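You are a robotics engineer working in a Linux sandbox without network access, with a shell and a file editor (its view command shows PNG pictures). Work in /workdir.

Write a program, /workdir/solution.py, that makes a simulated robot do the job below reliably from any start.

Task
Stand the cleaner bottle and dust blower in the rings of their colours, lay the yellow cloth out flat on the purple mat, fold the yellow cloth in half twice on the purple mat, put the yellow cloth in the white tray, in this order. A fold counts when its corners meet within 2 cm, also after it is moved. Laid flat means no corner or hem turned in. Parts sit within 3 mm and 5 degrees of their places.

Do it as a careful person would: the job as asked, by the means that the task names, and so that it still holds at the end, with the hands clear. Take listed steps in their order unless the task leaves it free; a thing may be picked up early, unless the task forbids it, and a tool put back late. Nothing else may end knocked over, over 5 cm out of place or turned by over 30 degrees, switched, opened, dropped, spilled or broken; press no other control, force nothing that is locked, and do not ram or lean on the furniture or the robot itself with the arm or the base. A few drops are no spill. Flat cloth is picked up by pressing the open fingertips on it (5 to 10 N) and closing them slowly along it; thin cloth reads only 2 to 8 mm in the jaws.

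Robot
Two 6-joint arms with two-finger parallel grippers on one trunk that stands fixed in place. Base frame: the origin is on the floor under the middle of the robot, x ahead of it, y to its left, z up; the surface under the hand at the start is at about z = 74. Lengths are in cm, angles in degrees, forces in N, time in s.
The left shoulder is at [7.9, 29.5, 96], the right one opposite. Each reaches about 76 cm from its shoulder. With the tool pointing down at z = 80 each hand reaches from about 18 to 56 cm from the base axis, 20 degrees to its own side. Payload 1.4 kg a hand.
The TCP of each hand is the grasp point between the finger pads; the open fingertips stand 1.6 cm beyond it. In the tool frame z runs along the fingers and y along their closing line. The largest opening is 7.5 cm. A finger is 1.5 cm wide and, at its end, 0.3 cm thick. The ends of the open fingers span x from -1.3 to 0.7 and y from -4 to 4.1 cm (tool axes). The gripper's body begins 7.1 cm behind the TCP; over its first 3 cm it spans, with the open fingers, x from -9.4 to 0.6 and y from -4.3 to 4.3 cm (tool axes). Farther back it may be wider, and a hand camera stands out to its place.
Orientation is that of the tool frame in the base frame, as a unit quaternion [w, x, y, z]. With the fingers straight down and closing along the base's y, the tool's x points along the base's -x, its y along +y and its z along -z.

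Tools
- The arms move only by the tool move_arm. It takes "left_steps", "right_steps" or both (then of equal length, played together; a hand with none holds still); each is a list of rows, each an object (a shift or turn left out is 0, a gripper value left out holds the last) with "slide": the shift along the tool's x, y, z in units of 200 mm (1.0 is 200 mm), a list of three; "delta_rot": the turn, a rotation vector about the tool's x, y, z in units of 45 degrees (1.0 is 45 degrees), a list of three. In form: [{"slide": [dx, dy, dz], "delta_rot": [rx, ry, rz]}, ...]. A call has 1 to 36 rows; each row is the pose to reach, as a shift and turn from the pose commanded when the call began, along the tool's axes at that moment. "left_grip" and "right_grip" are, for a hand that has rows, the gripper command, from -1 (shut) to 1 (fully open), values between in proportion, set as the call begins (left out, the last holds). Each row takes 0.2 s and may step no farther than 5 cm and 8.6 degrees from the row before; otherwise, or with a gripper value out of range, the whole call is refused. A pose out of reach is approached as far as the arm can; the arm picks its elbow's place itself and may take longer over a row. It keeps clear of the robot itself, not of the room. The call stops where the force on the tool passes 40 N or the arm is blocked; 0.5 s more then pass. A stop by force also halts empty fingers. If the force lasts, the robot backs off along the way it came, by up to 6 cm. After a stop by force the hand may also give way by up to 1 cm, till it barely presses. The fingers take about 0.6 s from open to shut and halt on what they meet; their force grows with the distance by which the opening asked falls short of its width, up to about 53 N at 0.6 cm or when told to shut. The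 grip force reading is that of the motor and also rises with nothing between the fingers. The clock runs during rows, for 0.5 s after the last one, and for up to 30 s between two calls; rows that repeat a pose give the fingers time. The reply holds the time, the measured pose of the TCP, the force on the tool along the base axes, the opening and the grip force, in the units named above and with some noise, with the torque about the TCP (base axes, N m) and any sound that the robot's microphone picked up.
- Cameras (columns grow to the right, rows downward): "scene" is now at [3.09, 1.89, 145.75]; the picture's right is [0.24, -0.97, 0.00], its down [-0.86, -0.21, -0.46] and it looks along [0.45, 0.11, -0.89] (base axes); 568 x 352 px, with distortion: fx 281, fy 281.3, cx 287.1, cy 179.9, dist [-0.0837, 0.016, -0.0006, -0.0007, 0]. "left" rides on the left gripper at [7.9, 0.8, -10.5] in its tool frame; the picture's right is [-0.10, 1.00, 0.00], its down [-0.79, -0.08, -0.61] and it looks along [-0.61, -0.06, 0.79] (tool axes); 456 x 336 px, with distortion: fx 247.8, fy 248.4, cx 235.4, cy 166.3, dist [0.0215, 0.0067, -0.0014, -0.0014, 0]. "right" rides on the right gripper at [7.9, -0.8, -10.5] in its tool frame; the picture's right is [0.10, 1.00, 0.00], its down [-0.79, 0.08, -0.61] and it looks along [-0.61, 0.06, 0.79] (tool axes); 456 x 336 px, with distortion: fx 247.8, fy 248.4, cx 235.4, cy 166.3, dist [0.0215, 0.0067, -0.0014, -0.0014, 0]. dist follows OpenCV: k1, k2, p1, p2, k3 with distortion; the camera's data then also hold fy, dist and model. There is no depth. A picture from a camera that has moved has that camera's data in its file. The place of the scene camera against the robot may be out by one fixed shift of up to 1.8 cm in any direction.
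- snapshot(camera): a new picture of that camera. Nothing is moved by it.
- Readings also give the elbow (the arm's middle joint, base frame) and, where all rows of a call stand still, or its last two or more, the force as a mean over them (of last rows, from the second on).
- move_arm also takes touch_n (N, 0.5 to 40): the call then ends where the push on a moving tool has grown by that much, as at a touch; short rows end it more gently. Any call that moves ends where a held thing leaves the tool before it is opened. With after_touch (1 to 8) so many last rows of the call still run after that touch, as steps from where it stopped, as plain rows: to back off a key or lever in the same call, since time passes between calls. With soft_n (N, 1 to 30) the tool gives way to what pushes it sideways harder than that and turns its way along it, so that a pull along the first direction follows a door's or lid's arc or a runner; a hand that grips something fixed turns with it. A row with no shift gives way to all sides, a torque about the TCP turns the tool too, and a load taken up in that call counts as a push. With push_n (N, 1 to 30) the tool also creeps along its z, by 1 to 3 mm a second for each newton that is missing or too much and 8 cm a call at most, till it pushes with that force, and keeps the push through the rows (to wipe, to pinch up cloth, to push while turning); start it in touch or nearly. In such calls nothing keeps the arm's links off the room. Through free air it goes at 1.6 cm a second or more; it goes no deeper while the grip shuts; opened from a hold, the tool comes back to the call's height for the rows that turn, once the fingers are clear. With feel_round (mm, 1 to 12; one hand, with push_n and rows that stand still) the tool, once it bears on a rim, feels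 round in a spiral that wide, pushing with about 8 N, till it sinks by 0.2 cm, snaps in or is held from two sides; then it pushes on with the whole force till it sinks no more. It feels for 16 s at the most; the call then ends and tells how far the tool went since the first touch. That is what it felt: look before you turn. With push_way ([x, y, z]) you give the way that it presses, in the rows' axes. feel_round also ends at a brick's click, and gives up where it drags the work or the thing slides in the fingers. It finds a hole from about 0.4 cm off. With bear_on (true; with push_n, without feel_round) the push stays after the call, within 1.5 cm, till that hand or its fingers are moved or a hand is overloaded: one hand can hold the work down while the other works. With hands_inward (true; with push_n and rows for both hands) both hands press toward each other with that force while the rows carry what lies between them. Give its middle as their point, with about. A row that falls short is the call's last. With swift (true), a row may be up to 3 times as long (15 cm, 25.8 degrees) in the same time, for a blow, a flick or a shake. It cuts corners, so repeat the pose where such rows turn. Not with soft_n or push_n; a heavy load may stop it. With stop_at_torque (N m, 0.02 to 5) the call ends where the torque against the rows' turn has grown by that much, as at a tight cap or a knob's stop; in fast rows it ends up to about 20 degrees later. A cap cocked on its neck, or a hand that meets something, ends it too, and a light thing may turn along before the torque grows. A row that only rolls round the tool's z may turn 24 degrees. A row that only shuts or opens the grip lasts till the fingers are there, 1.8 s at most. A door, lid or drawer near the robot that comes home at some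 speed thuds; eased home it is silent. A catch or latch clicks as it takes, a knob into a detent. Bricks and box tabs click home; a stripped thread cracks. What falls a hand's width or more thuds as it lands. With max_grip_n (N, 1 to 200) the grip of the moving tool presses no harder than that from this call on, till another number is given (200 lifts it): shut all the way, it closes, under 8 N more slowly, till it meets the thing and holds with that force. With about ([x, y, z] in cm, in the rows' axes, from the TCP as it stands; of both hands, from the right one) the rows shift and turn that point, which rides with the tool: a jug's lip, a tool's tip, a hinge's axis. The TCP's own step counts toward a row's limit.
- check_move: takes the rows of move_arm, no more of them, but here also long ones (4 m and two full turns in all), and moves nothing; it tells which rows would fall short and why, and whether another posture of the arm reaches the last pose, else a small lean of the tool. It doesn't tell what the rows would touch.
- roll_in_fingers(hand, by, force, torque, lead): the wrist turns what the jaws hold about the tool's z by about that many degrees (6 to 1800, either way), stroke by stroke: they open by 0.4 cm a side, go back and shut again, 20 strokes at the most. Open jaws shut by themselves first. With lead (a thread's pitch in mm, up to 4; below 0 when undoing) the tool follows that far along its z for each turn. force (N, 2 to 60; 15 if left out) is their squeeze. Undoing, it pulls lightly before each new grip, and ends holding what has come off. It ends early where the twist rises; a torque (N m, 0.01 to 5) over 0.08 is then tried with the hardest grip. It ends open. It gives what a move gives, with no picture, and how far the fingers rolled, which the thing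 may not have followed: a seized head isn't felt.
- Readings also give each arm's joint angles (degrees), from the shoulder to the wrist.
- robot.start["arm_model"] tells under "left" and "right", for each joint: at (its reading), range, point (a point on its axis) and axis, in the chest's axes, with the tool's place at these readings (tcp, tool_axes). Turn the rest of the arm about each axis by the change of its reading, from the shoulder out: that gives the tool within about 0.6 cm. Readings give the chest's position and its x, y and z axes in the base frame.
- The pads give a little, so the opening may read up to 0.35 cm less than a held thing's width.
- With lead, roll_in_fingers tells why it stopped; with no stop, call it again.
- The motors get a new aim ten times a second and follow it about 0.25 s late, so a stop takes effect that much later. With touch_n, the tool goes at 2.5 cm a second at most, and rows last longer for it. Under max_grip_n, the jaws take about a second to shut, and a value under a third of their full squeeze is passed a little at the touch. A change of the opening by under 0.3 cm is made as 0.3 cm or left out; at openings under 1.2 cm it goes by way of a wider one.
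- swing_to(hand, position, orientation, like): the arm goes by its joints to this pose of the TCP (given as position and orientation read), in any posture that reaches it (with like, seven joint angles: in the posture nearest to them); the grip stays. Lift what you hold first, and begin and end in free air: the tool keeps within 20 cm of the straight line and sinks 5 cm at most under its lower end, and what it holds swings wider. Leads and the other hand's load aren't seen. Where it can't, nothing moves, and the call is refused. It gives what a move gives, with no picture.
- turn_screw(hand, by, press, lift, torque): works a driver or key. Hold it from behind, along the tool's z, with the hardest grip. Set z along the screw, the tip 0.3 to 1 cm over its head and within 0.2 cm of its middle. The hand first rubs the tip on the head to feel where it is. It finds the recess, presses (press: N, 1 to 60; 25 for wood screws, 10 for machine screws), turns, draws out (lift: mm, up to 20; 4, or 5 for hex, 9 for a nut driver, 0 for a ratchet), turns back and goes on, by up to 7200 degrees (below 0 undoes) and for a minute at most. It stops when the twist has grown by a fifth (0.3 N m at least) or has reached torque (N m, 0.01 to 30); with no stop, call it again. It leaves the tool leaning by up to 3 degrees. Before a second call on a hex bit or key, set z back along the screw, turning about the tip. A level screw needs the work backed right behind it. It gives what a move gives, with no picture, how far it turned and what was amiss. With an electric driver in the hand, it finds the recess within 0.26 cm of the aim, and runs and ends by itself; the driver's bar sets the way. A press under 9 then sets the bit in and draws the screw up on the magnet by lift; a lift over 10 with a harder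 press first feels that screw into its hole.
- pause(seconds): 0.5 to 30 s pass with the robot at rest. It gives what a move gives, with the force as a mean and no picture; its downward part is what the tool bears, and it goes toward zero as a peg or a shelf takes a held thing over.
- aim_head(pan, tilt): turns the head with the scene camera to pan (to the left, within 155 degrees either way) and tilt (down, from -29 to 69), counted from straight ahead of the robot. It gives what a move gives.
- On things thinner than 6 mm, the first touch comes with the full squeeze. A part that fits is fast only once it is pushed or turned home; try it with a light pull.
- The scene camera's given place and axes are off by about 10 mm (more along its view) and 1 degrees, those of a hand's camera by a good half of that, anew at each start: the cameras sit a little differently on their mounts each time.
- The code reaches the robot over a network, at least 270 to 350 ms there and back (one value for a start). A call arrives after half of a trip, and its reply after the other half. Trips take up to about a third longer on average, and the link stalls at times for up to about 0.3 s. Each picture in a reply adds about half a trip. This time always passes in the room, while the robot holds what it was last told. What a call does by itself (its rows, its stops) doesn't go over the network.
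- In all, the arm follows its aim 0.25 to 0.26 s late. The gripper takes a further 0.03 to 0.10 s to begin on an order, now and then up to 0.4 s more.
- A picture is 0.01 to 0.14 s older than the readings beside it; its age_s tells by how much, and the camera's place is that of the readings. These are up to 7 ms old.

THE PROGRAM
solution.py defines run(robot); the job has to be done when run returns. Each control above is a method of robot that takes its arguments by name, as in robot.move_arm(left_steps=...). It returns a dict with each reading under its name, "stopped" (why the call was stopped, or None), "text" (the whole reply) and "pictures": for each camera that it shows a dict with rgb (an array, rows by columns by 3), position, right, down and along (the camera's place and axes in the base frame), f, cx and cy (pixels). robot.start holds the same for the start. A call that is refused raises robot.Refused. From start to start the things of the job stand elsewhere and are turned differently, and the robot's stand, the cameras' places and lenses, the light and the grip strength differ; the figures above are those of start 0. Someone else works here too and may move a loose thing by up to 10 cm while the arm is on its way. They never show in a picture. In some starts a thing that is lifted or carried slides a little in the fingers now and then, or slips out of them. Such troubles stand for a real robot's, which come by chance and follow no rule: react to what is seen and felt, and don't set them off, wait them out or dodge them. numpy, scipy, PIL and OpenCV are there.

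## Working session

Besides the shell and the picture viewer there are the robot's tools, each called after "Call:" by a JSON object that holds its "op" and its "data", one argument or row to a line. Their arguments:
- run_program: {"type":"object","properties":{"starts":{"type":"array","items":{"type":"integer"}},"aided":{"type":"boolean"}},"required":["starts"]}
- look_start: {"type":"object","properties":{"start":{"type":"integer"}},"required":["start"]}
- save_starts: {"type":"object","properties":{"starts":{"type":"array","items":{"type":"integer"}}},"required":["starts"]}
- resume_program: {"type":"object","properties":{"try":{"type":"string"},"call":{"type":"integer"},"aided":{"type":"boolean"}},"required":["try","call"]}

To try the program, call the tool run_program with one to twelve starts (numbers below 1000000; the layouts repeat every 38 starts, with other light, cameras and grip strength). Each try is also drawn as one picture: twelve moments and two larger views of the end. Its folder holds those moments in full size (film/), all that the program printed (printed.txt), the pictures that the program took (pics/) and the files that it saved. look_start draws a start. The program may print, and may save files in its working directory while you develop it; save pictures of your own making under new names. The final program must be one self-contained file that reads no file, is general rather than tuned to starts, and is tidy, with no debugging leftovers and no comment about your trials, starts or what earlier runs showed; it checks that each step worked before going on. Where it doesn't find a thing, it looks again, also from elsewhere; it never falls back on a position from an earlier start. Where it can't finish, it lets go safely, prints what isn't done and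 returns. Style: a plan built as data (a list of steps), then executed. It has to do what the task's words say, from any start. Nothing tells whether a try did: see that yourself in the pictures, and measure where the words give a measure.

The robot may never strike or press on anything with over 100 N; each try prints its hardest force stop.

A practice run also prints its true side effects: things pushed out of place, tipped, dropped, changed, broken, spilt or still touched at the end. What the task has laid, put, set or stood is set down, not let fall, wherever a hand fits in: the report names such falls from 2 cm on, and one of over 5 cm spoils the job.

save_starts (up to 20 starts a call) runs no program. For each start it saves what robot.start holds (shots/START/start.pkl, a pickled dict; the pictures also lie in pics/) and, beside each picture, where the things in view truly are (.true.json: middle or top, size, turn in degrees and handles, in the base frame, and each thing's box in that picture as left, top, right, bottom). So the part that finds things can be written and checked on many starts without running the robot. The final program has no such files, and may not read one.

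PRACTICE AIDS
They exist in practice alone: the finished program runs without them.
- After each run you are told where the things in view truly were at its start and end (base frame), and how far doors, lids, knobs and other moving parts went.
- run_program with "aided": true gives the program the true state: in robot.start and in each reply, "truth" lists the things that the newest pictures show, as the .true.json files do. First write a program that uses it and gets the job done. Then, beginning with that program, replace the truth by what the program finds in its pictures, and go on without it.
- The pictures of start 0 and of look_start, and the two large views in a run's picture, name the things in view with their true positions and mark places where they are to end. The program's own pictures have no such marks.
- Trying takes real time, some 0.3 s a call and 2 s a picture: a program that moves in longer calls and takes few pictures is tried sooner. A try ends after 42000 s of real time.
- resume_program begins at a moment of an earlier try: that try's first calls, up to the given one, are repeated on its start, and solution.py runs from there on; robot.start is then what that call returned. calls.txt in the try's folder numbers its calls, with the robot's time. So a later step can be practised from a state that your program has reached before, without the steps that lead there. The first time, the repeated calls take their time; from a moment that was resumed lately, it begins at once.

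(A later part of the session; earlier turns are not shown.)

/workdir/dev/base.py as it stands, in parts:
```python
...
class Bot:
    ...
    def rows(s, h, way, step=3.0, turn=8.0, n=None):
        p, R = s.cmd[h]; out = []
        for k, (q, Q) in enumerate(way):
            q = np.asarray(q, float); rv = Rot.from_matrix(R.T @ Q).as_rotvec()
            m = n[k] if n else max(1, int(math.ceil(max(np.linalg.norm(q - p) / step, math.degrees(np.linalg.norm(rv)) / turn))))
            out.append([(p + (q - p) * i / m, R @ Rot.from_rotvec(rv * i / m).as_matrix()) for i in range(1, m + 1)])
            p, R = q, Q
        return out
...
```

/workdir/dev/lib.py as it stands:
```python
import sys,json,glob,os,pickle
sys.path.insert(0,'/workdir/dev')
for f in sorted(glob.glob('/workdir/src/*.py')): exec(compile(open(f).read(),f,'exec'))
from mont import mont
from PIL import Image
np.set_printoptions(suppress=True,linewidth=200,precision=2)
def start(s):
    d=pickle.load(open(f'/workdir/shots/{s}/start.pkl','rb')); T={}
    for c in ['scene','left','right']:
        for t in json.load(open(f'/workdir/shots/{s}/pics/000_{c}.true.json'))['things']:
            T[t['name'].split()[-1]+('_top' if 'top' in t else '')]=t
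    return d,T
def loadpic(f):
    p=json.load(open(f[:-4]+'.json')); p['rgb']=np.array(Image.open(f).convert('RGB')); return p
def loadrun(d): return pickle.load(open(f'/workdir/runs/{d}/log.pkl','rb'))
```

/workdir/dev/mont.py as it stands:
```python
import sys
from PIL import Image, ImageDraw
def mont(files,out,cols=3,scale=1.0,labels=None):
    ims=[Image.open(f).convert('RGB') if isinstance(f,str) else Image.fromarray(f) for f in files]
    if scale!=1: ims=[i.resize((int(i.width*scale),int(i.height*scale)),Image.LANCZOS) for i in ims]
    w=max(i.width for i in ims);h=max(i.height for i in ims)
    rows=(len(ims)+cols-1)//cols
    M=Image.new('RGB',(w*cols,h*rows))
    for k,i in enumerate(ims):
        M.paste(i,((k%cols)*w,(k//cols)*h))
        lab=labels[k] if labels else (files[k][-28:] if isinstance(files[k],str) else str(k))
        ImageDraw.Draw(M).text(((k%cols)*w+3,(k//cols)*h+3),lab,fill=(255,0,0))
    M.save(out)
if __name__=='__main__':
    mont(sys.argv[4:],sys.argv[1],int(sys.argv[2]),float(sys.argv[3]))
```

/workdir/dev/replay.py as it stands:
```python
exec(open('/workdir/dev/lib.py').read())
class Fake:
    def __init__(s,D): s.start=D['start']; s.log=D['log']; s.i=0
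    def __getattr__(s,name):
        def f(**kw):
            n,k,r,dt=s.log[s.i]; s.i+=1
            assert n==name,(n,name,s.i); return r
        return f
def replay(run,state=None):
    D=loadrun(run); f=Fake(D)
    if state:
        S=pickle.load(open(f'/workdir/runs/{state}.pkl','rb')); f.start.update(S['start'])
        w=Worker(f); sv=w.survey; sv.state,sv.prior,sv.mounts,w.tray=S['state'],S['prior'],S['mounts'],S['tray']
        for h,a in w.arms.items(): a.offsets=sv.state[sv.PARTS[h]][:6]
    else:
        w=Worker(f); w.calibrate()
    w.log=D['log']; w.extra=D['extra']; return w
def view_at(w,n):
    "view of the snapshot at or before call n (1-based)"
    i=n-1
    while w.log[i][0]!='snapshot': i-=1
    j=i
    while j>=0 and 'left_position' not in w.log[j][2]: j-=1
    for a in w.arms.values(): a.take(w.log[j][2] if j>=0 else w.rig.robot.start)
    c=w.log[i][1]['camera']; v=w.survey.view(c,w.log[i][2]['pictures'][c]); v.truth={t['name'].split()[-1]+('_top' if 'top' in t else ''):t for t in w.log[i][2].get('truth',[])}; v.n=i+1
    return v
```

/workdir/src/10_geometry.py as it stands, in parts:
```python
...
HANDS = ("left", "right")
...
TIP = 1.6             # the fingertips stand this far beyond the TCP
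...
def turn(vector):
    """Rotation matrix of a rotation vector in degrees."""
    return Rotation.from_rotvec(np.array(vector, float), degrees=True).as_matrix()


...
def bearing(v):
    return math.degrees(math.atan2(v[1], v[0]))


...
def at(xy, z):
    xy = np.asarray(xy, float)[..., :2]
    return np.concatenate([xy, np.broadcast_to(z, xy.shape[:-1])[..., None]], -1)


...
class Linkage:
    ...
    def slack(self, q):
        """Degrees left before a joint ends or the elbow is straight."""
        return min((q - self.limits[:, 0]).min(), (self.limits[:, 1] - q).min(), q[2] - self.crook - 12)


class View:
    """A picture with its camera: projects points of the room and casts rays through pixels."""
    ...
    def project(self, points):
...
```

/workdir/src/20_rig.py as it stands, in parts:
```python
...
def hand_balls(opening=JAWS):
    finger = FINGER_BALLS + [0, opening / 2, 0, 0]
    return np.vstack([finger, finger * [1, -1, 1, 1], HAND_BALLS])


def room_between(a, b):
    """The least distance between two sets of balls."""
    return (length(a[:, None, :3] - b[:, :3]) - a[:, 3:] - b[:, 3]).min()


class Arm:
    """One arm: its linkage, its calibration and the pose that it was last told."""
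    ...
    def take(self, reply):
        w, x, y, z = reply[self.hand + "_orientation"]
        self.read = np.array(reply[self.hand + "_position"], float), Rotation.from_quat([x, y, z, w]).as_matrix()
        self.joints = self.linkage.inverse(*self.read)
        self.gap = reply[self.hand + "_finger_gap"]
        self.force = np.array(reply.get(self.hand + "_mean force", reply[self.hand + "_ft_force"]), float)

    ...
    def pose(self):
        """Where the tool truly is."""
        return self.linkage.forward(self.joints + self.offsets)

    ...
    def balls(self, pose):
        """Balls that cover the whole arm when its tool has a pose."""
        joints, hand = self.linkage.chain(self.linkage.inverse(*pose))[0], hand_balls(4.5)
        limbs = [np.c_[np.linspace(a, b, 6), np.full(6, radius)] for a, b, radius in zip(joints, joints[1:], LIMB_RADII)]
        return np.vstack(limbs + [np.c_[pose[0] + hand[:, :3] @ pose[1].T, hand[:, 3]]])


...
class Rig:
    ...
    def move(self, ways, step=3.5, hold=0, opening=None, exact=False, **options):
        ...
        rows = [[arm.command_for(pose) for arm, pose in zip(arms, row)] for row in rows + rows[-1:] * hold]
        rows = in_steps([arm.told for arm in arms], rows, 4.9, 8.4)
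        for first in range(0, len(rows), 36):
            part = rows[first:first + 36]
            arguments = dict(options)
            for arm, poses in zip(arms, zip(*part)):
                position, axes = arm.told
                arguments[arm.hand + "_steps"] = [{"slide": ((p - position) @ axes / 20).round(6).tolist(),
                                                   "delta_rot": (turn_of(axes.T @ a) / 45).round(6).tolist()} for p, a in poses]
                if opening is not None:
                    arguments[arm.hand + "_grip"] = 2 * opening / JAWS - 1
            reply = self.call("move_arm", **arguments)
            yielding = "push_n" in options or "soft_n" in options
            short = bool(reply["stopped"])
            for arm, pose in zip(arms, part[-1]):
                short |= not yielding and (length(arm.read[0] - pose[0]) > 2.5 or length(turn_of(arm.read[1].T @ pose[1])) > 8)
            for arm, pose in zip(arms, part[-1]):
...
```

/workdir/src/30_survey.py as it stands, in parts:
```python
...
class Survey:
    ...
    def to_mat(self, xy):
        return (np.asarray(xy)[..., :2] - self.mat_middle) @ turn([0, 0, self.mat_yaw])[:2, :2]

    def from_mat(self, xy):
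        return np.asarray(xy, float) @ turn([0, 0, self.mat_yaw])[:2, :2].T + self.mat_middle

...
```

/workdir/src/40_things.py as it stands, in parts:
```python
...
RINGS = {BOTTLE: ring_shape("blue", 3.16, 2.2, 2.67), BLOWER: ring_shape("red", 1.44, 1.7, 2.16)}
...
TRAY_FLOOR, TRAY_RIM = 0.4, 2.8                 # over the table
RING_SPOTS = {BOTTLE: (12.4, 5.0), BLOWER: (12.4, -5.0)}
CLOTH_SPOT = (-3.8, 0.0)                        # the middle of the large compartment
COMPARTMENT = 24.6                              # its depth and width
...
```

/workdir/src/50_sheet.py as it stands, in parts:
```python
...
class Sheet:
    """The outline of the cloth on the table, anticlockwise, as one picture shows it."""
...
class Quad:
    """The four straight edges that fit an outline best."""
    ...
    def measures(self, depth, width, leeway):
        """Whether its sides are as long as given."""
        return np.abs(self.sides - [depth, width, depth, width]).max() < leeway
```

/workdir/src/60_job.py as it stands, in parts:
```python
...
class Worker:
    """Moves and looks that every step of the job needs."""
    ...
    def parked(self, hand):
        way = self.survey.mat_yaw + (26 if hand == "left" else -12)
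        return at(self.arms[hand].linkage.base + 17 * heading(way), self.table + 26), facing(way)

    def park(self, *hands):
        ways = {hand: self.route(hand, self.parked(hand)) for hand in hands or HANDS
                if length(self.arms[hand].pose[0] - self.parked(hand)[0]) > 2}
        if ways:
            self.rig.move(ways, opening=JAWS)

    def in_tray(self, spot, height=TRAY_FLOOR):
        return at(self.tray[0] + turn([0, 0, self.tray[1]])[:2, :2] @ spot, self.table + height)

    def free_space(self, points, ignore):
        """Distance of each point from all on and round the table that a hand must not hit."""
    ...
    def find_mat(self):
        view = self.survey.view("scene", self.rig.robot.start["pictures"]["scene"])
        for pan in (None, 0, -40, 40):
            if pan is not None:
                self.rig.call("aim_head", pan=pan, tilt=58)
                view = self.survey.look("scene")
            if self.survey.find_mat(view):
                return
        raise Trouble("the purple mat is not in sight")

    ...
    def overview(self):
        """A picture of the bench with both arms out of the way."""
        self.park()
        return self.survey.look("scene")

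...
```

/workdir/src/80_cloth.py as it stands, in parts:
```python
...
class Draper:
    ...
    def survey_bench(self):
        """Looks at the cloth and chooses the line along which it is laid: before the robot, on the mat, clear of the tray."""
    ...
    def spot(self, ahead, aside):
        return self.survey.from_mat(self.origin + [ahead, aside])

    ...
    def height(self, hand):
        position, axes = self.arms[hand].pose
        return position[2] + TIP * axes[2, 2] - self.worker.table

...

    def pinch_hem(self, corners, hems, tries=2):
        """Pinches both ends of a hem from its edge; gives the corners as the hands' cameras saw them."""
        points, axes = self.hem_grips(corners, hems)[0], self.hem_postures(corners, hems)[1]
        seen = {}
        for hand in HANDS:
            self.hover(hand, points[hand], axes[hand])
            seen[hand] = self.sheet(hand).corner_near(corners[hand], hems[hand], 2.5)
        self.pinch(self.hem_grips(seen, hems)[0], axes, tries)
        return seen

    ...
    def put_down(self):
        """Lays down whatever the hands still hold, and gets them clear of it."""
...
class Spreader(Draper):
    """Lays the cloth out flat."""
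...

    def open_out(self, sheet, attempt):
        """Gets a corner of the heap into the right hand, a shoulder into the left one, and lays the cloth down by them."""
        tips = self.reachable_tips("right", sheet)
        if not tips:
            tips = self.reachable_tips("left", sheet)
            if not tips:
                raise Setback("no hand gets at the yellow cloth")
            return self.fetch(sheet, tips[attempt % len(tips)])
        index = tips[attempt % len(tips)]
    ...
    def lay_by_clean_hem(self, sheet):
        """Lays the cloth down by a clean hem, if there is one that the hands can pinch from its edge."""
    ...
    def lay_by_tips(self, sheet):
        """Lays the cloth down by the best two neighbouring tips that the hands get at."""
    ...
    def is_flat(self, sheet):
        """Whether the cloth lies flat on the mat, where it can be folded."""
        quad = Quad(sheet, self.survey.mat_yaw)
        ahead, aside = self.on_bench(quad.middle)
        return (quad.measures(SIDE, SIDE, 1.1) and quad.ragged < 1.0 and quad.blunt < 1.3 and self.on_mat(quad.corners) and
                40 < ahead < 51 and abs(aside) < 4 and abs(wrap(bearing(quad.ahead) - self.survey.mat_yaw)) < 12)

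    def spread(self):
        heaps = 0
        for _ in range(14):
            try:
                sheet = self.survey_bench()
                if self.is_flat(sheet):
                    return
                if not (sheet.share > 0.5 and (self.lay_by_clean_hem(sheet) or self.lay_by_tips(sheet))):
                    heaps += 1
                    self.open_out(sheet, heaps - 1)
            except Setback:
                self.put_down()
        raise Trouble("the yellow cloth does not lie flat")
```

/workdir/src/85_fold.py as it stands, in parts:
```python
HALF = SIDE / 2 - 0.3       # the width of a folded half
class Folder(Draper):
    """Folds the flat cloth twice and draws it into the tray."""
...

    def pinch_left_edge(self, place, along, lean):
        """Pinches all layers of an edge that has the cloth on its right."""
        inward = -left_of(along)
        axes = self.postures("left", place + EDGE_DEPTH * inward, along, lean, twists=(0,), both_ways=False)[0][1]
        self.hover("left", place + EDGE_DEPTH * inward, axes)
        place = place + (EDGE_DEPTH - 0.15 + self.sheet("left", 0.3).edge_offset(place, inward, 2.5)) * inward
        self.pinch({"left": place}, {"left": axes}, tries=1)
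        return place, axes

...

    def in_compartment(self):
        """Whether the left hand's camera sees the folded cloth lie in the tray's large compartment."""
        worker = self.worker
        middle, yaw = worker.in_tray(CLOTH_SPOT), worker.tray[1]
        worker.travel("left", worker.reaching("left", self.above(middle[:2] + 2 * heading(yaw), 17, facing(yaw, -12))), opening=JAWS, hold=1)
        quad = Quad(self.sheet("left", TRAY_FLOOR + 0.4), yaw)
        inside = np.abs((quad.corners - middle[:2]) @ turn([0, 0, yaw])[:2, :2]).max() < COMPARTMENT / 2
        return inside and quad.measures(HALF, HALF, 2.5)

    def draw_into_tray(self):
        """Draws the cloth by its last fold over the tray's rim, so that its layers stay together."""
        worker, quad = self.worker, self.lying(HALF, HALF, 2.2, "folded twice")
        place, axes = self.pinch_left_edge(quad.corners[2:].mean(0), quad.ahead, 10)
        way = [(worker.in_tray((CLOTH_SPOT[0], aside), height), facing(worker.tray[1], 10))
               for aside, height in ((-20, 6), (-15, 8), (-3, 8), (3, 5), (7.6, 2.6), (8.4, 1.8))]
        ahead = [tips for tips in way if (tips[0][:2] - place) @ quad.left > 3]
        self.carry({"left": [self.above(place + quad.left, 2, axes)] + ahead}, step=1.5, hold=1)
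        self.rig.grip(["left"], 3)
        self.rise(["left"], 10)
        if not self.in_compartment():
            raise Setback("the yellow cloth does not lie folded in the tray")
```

```bash
cd /workdir && sed -i 's/sheet.share > 0.5 and/sheet.share > 0.6 and/' src/80_cloth.py && cat > dev/mock.py <<'E'
# kinematic stand-in for the robot with a painted cloth: finds crashes and tight spots in the cloth steps
exec(open('/workdir/dev/lib.py').read())
class Mock:
    class Refused(Exception): pass
    def __init__(s,n):
        s.start,s.T=start(n); s.pose={h:Arm(h,s.start).read for h in HANDS}; s.gap={h:7.5 for h in HANDS}; s.t=0; s.poly=None
        s.mount={}
        for h in HANDS:
            v=View(s.start['pictures'][h]); s.mount[h]=((v.position-s.pose[h][0])@s.pose[h][1], s.pose[h][1].T@v.axes)
    def reply(s):
        r={'stopped':None,'t':s.t}
        for h in HANDS:
            x,y,z,w=Rotation.from_matrix(s.pose[h][1]).as_quat(); r.update({h+'_position':s.pose[h][0],h+'_orientation':[w,x,y,z],h+'_finger_gap':s.gap[h],h+'_ft_force':[0,0,0]})
        return r
    def move_arm(s,**k):
        w=s.w; rows={}
        for h in HANDS:
            if h+'_steps' in k:
                p,a=w.arms[h].told; rows[h]=[(p+a@np.array(r.get('slide',[0,0,0]))*20,a@turn(np.array(r.get('delta_rot',[0,0,0]))*45)) for r in k[h+'_steps']]
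                if h+'_grip' in k: s.gap[h]=max(.25,(k[h+'_grip']+1)*3.75)
        n=len(next(iter(rows.values()))); s.t+=n*.2+.9
        import sys; f=sys._getframe(1); names=[]
        while f: names.append(f.f_code.co_name); f=f.f_back
        name='<'.join(x for x in names if x not in('call','move','sweep','carry','<module>','travel','run_all'))
        worst={}
        for i in range(n):
            for h in rows: s.pose[h]=rows[h][i]
            room=room_between(*[w.arms[h].balls(s.pose[h]) for h in HANDS]); worst['room']=min(worst.get('room',(99,)),(room-4,i))
            for h in rows:
                b=hand_balls(s.gap[h]); pts=s.pose[h][0]+b[:,:3]@s.pose[h][1].T
                worst[h+' free']=min(worst.get(h+' free',(99,)),((w.free_space(pts,None)-b[:,3]).min()-1,i))
                worst[h+' table']=min(worst.get(h+' table',(99,)),((pts[:,2]-74-b[:,3])[b[:,2]<-3].min(),i))
                worst[h+' slack']=min(worst.get(h+' slack',(99,)),(w.arms[h].slack(s.pose[h])/4-.5,i))
        bad={k:'%.1f@%d/%d'%(v[0],v[1],n) for k,v in worst.items() if v[0]<0}
        if bad: print('    ',name,bad)
        if 'push_n' in k:
            for h in rows: p,a=s.pose[h]; s.pose[h]=at(p,74-TIP*a[2,2]),a
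        return s.reply()
    def aim_head(s,**k): return s.reply()
    def snapshot(s,camera):
        pic=dict(s.start['pictures'][camera])
        if camera in HANDS:
            p,a=s.pose[camera]; pos,ax=p+a@s.mount[camera][0],a@s.mount[camera][1]
        else: pos=np.array(pic['position']); ax=turn([0,0,bearing(s.w.survey.from_mat([0,3]))])@turn([0,60,0])@np.array([[0,0,1],[-1,0,0],[0,-1,0.]])
        pic.update(position=pos,right=ax[:,0],down=ax[:,1],along=ax[:,2]); v=View(pic)
        im=np.zeros(pic['rgb'].shape,np.uint8); im[:]=(100,60,170)
        P=s.poly() if callable(s.poly) else s.poly
        P=np.vstack([np.linspace(a,b,30) for a,b in zip(P,np.roll(P,-1,0))]); P=at(P,74.2); P=P[(P-pos)@ax[:,2]>3]
        cv2.fillPoly(im,[np.round(v.project(P)*8).astype(np.int32)],(200,160,20),cv2.LINE_AA,3); pic['rgb']=im
        return dict(s.reply(),pictures={camera:pic})
def run_all(n):
    r=Mock(n); w=r.w=Worker(r); T=r.T; yaw=-45 if n==14 else 0
    w.survey.state[33:36]=*T['mat_top']['top'][:2],yaw
    tr=T.get('tray') or T.get('tray_top'); w.tray=(np.array((tr.get('centre') or tr['top'])[:2]),yaw); w.locate_tray=lambda v:True
    for t in RINGS: w.poses[t]=w.in_tray(RING_SPOTS[t]),np.eye(3)
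    print('start',n,'mat',w.survey.mat_middle,'tray',w.survey.to_mat(w.tray[0]))
    for h in HANDS: r.pose[h]=w.parked(h); w.arms[h].take(r.reply()); w.arms[h].told=w.arms[h].read
    d=Spreader(w); f=Folder(w); r.poly=np.array([[30,-10],[40,-10],[40,0],[30,0.]]); d.survey_bench()
    box=lambda x0,x1,y0,y1: np.array([d.spot(*p) for p in ((x0,y0),(x1,y0),(x1,y1),(x0,y1))])
    def step(name,fn):
        try: t=r.t; fn(); print('  ',name,'ok %.0fs'%(r.t-t))
        except Setback as e: print('  ',name,'SETBACK',e); d.put_down(); f.put_down()
    def hook(obj,name,poly):
        old=getattr(obj,name)
        def g(*a,**k): x=old(*a,**k); r.poly=poly; return x
        setattr(obj,name,g)
    r.poly=np.array([w.survey.from_mat(p) for p in ((-20,-42),(-3,-40),(0,-28),(-18,-26))])
    hook(d,'trail',np.array([d.spot(*p) for p in ((39,-38),(49,-10),(40,6),(31,-10))]))
    step('open_out',lambda:d.open_out(d.survey_bench(),0))
    for rot in (0,-25):
        r.poly=(box(33,66,-17.5,17.5)-d.spot(48,0))@turn([0,0,rot])[:2,:2].T+d.spot(48,0)
        step('clean %d'%rot,lambda:d.lay_by_clean_hem(d.survey_bench()) or print('   no clean hem'))
    step('tips',lambda:d.lay_by_tips(d.survey_bench()) or print('   no tips'))
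    r.poly=box(27.5,62.9,-17.7,17.7); print('   flat',d.is_flat(d.survey_bench()))
    hook(f,'pinch_hem',box(32,52,-17.7,17.7)); hook(f,'pat',box(34.6,52,-17.7,17.7)); step('fold1',f.fold_away); del f.pat
    hook(f,'pinch_left_edge',box(34.6,52,-11,10)); hook(f,'pat',box(34.6,52,-11,6.4)); step('fold2',f.fold_across); del f.pinch_left_edge
    hook(f,'pinch_left_edge',np.array([w.in_tray(np.array(CLOTH_SPOT)+p)[:2] for p in ((-8.7,-8.7),(8.7,-8.7),(8.7,8.7),(-8.7,8.7))])); step('tray',f.draw_into_tray)
    step('fetch',lambda:d.open_out(d.survey_bench(),0))
    w.park()
for n in sys.argv[1:]: run_all(int(n))
E
python - <<'E'
exec(open('/workdir/dev/lib.py').read())
for n in range(38):
    try:
        d,T=start(n); tr=T.get('tray') or T.get('tray_top'); print(n,T['mat_top']['top'][:2],np.array((tr.get('centre') or tr['top'])[:2])-T['mat_top']['top'][:2],T['cloth']['centre'][:2] if 'cloth' in T and 'centre' in T['cloth'] else '',end=' | ')
    except Exception as e: print(n,'err',e)
E
python dev/mock.py 0
```

```text
0 [54.6, 8.6] [-14.   38.3] [43.9, -23.8] | 1 [49.6, -1.4] [-14.   38.3] [43.0, -30.8] | 2 [49.6, 8.6] [-14.   38.3] [36.3, -31.6] | 3 [49.6, 3.6] [-14.   38.3] [41.8, -27.1] | 4 [54.6, 8.6] [-14.   38.3] [43.5, -26.6] | 5 [59.6, 3.6] [-14.   38.3] [49.4, -29.5] | 6 [49.6, -1.4] [-14.   38.3] [39.1, -34.7] | 7 [49.6, 3.6] [-14.   38.3] [47.6, -32.1] | 8 [54.6, 8.6] [-14.   38.3] [39.0, -26.7] | 9 [49.6, 3.6] [-14.   38.3] [43.7, -37.0] | 10 [49.6, 3.6] [-14.   38.3] [37.2, -32.0] | 11 [59.6, 3.6] [-14.   38.3] [51.2, -30.3] | 12 [54.6, 3.6] [-14.   38.3] [50.2, -32.2] | 13 [54.6, 8.6] [-14.   38.3] [39.1, -29.8] | 14 [44.7, -39.6] [17.2 37. ] [13.0, -64.9] | 15 [49.6, 3.6] [-14.   38.3] [43.8, -31.4] | 16 [49.6, 3.6] [-14.   38.3] [48.2, -30.5] | 17 [54.6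, 3.6] [-14.   38.3] [52.7, -32.6] | 18 [54.6, 8.6] [-14.   38.3] [48.9, -26.8] | 19 [49.6, 8.6] [-14.   38.3] [48.4, -26.4] | 20 [54.6, 3.6] [-14.   38.3] [39.8, -32.1] | 21 [59.6, 3.6] [-14.   38.3] [47.1, -31.4] | 22 err 'mat_top'
23 [49.6, 3.6] [-14.   38.3] [43.1, -33.1] | 24 [49.6, 3.6] [-14.   38.3] [48.5, -33.1] | 25 err 'mat_top'
26 [49.6, 3.6] [-14.   38.3] [40.5, -34.7] | 27 [54.6, -6.4] [-14.   38.3] [48.4, -41.1] | 28 [54.6, 8.6] [-9.6 20.1] [46.6, -24.6] | 29 [49.6, -1.4] [-14.   38.3] [46.1, -38.2] | 30 [54.6, -6.4] [-14.   38.3] [49.3, -45.5] | 31 [49.6, -1.4] [-14.   38.3] [39.2, -39.1] | 32 [49.6, 8.6] [-14.   38.3] [44.9, -28.9] | 33 [54.6, 8.6] [-14.   38.3] [38.0, -28.6] | 34 [54.6, -1.4] [-14.   38.3] [43.6, -36.0] | 35 [54.6, 3.6] [-14.   38.3] [39.3, -31.7] | 36 [49.6, 3.6] [-14.   38.3] [48.3, -34.0] | 37 [54.6, 8.6] [-14.   38.3] [46.4, -30.4] | start 0 mat [54.6  8.6] tray [-14.   38.3]
   open_out ok 62s
   clean 0 ok 44s
   clean -25 ok 47s
   tips ok 39s
   flat True
   fold1 ok 42s
   fold2 ok 46s
   tray SETBACK the yellow cloth does not lie folded in the tray
   fetch ok 33s
```

```bash
cd /workdir && python - <<'E'
exec(open('/workdir/dev/replay.py').read())
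ims=[]
for run in ('043_start0','018_start5'):
    D=loadrun(run); L=D['log']; n=[n for t,n in D['extra'] if L[n-1][1]['camera']=='scene'][-1]
    ims.append(L[n-1][2]['pictures']['scene']['rgb'])
Image.fromarray(np.hstack(ims)).save('/workdir/view/a.png')
E
```

```text
(no output)
```

View /workdir/view/a.png

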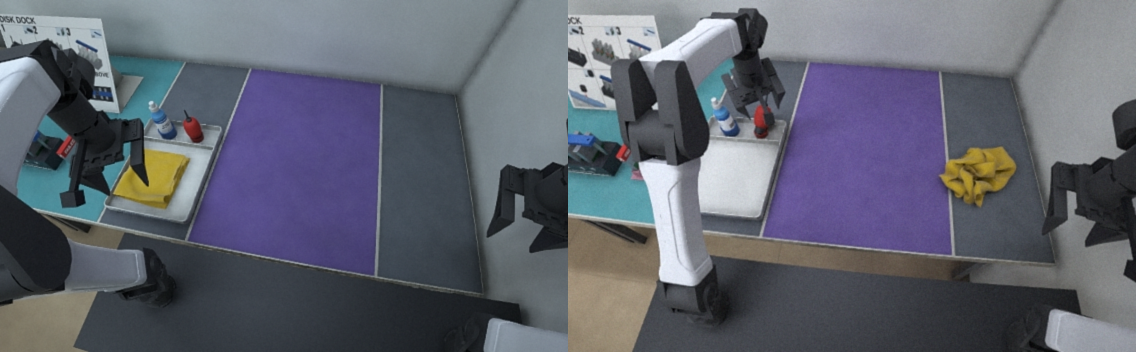

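```bash
cd /workdir && python - <<'E'
p='src/60_job.py'; s=open(p).read()
s=s.replace('(26 if hand == "left" else -12)','(42 if hand == "left" else -12)'); open(p,'w').write(s)
p='src/85_fold.py'; s=open(p).read()
old=s[s.index("    def in_compartment("):s.index("    def draw_into_tray(")]
new='''    def in_compartment(self):
        """Whether the folded cloth lies in the tray's large compartment."""
        middle, yaw = self.worker.in_tray(CLOTH_SPOT), self.worker.tray[1]
        quad = Quad(Sheet(self.worker.overview(), self.survey, TRAY_FLOOR + 0.4), yaw)
        inside = np.abs((quad.corners - middle[:2]) @ turn([0, 0, yaw])[:2, :2]).max() < COMPARTMENT / 2 + 0.5
        return inside and quad.measures(HALF, HALF, 2.8)

'''
open(p,'w').write(s.replace(old,new))
E
python dev/mock.py 0 1 5 27 28 14
```

```text
start 0 mat [54.6  8.6] tray [-14.   38.3]
   open_out ok 63s
   clean 0 ok 46s
   clean -25 ok 48s
   tips ok 40s
   flat True
   fold1 ok 43s
   fold2 ok 48s
   tray ok 29s
   fetch ok 33s
start 1 mat [49.6 -1.4] tray [-14.   38.3]
     hover<open_out<<lambda><step {'left free': '-0.5@3/19'}
   open_out ok 63s
   clean 0 ok 46s
   clean -25 ok 48s
   tips ok 40s
   flat True
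     fold_away<step {'left free': '-1.7@3/6'}
     grip<pat<g<fold_away<step {'left free': '-1.4@0/1'}
     pat<g<fold_away<step {'left free': '-1.4@0/6'}
     bear_down<settle<pat<g<fold_away<step {'left free': '-0.1@0/4'}
     bear_down<settle<pat<g<fold_away<step {'left free': '-0.1@0/4'}
     rise<pat<g<fold_away<step {'left free': '-0.1@1/4'}
   fold1 ok 43s
   fold2 ok 47s
   tray ok 28s
     bear_down<pinch<pinch_tip<fetch<open_out<<lambda><step {'left free': '-0.0@0/8'}
     pinch<pinch_tip<fetch<open_out<<lambda><step {'left free': '-0.0@0/2'}
     fetch<open_out<<lambda><step {'left free': '-0.1@0/36'}
   fetch ok 30s
start 5 mat [59.6  3.6] tray [-14.   38.3]
     hover<open_out<<lambda><step {'left free': '-0.5@3/19'}
   open_out ok 63s
   clean 0 ok 46s
   clean -25 ok 48s
   tips ok 40s
   flat True
   fold1 ok 43s
   fold2 ok 47s
   tray ok 28s
   fetch ok 29s
start 27 mat [54.6 -6.4] tray [-14.   38.3]
   open_out ok 64s
   clean 0 ok 46s
   clean -25 ok 47s
   tips ok 40s
   flat True
     fold_away<step {'left free': '-0.8@4/6'}
     grip<pat<g<fold_away<step {'left free': '-0.8@0/1'}
     pat<g<fold_away<step {'left free': '-3.3@5/6'}
     bear_down<settle<pat<g<fold_away<step {'left free': '-3.3@0/4'}
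     bear_down<settle<pat<g<fold_away<step {'left free': '-3.3@0/4'}
     rise<pat<g<fold_away<step {'left free': '-3.3@1/4'}
   fold1 ok 42s
   fold2 ok 48s
   tray ok 27s
   fetch ok 31s
start 28 mat [54.6  8.6] tray [-9.6 20.1]
   open_out ok 62s
   clean 0 ok 47s
     pinch<pinch_hem<lay_by_clean_hem<<lambda><step {'left free': '-0.9@1/2'}
     pinch<pinch_hem<lay_by_clean_hem<<lambda><step {'left free': '-0.9@1/3'}
     bear_down<settle<pinch<pinch_hem<lay_by_clean_hem<<lambda><step {'left free': '-0.9@0/4'}
     bear_down<settle<pinch<pinch_hem<lay_by_clean_hem<<lambda><step {'left free': '-0.9@0/4'}
     bear_down<pinch<pinch_hem<lay_by_clean_hem<<lambda><step {'left free': '-2.1@0/8'}
     pinch<pinch_hem<lay_by_clean_hem<<lambda><step {'left free': '-1.6@1/2'}
     carry_pair<lay_backward<lay_by_clean_hem<<lambda><step {'left free': '-1.3@0/31'}
   clean -25 ok 48s
   tips ok 43s
   flat False
   fold1 SETBACK the yellow cloth does not lie flat on the mat
   fold2 SETBACK the yellow cloth does not lie folded on the mat
   tray SETBACK the yellow cloth does not lie folded twice on the mat
   fetch ok 64s
start 14 mat [ 44.7 -39.6] tray [-14.    38.33]
     trail<g<open_out<<lambda><step {'right free': '-5.2@32/36'}
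     trail<g<open_out<<lambda><step {'right free': '-1.9@0/6'}
     hover<open_out<<lambda><step {'room': '-3.7@19/21', 'left free': '-3.1@19/21', 'left slack': '-0.6@19/21'}
     pinch<open_out<<lambda><step {'room': '-3.3@0/2', 'left free': '-3.1@1/2'}
     pinch<open_out<<lambda><step {'room': '-2.3@0/3', 'left free': '-3.1@2/3'}
     bear_down<settle<pinch<open_out<<lambda><step {'room': '-1.7@0/4', 'left free': '-3.1@0/4'}
     bear_down<settle<pinch<open_out<<lambda><step {'room': '-1.3@0/4', 'left free': '-3.1@0/4'}
     bear_down<pinch<open_out<<lambda><step {'room': '-1.3@0/8', 'left free': '-2.8@0/8'}
     pinch<open_out<<lambda><step {'room': '-2.1@2/3', 'left free': '-2.3@0/3'}
     carry_pair<lay_forward<open_out<<lambda><step {'room': '-2.1@0/36', 'left free': '-1.4@0/36', 'right free': '-4.3@25/36', 'right slack': '-4.2@35/36'}
     carry_pair<lay_forward<open_out<<lambda><step {'right slack': '-5.5@1/6'}
     carry_pair<lay_forward<open_out<<lambda><step {'left table': '-7.8@32/33', 'left slack': '-10.4@32/33', 'right free': '-1.5@16/33', 'right slack': '-5.3@0/33'}
     lower<release<lay_forward<open_out<<lambda><step {'left table': '-9.5@25/26', 'left slack': '-6.8@25/26'}
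     grip<release<lay_forward<open_out<<lambda><step {'left table': '-9.5@0/1', 'left slack': '-6.8@0/1'}
     rise<release<lay_forward<open_out<<lambda><step {'left table': '-6.1@0/5', 'left slack': '-3.0@0/5'}
   open_out ok 73s
   no clean hem
   clean 0 ok 5s
   no clean hem
   clean -25 ok 0s
     carry_pair<lay_forward<lay_by_tips<<lambda><step {'right slack': '-4.6@35/36'}
     carry_pair<lay_forward<lay_by_tips<<lambda><step {'right slack': '-6.1@1/6'}
     carry_pair<lay_forward<lay_by_tips<<lambda><step {'left table': '-7.8@32/33', 'left slack': '-10.4@32/33', 'right free': '-1.6@7/33', 'right slack': '-5.9@0/33'}
     lower<release<lay_forward<lay_by_tips<<lambda><step {'left table': '-9.5@25/26', 'left slack': '-6.8@25/26'}
     grip<release<lay_forward<lay_by_tips<<lambda><step {'left table': '-9.5@0/1', 'left slack': '-6.8@0/1'}
     rise<release<lay_forward<lay_by_tips<<lambda><step {'left table': '-6.1@0/5', 'left slack': '-3.0@0/5'}
   tips ok 45s
   flat True
     hover<pinch_hem<g<fold_away<step {'right free': '-9.3@13/15'}
     pinch<pinch_hem<g<fold_away<step {'right free': '-9.5@0/2'}
     pinch<pinch_hem<g<fold_away<step {'right free': '-9.4@1/3'}
     bear_down<settle<pinch<pinch_hem<g<fold_away<step {'right free': '-9.4@0/4'}
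     bear_down<settle<pinch<pinch_hem<g<fold_away<step {'right free': '-9.4@0/4'}
     bear_down<pinch<pinch_hem<g<fold_away<step {'right free': '-9.4@0/8'}
     pinch<pinch_hem<g<fold_away<step {'right free': '-9.4@0/2'}
     fold_away<step {'right free': '-8.6@0/9'}
     fold_away<step {'right free': '-5.9@0/6'}
     fold_away<step {'right free': '-3.5@0/7'}
   fold1 ok 42s
     fold_across<step {'left free': '-2.4@11/13'}
     grip<pat<g<fold_across<step {'left free': '-2.4@0/1'}
     pat<g<fold_across<step {'room': '-1.5@5/6', 'left free': '-5.1@5/6', 'left table': '-0.7@5/6'}
     bear_down<settle<pat<g<fold_across<step {'room': '-1.5@0/4', 'left free': '-5.1@0/4', 'left table': '-0.7@0/4'}
     bear_down<settle<pat<g<fold_across<step {'room': '-1.2@0/4', 'left free': '-5.1@0/4', 'left table': '-2.0@0/4'}
     rise<pat<g<fold_across<step {'room': '-2.9@3/4', 'left free': '-5.1@0/4', 'left table': '-0.5@0/4'}
     park<overview<survey_bench<fold_across<step {'room': '-2.3@0/25', 'left free': '-5.3@0/25', 'left slack': '-0.2@5/25'}
     brush<fold_across<step {'right free': '-8.0@20/21'}
     park<overview<survey_bench<lying<fold_across<step {'right free': '-7.9@0/12'}
   fold2 ok 49s
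   tray ok 29s
     trail<g<open_out<<lambda><step {'right free': '-5.2@31/36'}
     trail<g<open_out<<lambda><step {'right free': '-0.4@0/5'}
     hover<open_out<<lambda><step {'room': '-3.7@19/21', 'left free': '-3.1@19/21', 'left slack': '-0.6@19/21'}
     pinch<open_out<<lambda><step {'room': '-3.3@0/2', 'left free': '-3.1@1/2'}
     pinch<open_out<<lambda><step {'room': '-2.3@0/3', 'left free': '-3.1@2/3'}
     bear_down<settle<pinch<open_out<<lambda><step {'room': '-1.7@0/4', 'left free': '-3.1@0/4'}
     bear_down<settle<pinch<open_out<<lambda><step {'room': '-1.3@0/4', 'left free': '-3.1@0/4'}
     bear_down<pinch<open_out<<lambda><step {'room': '-1.3@0/8', 'left free': '-2.8@0/8'}
     pinch<open_out<<lambda><step {'room': '-2.1@2/3', 'left free': '-2.3@0/3'}
     carry_pair<lay_forward<open_out<<lambda><step {'room': '-2.1@0/36', 'left free': '-1.4@0/36', 'right free': '-4.3@25/36', 'right slack': '-4.2@35/36'}
     carry_pair<lay_forward<open_out<<lambda><step {'right slack': '-5.5@1/6'}
     carry_pair<lay_forward<open_out<<lambda><step {'left table': '-7.8@32/33', 'left slack': '-10.4@32/33', 'right free': '-1.5@16/33', 'right slack': '-5.3@0/33'}
     lower<release<lay_forward<open_out<<lambda><step {'left table': '-9.5@25/26', 'left slack': '-6.8@25/26'}
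     grip<release<lay_forward<open_out<<lambda><step {'left table': '-9.5@0/1', 'left slack': '-6.8@0/1'}
     rise<release<lay_forward<open_out<<lambda><step {'left table': '-6.1@0/5', 'left slack': '-3.0@0/5'}
   fetch ok 73s
```

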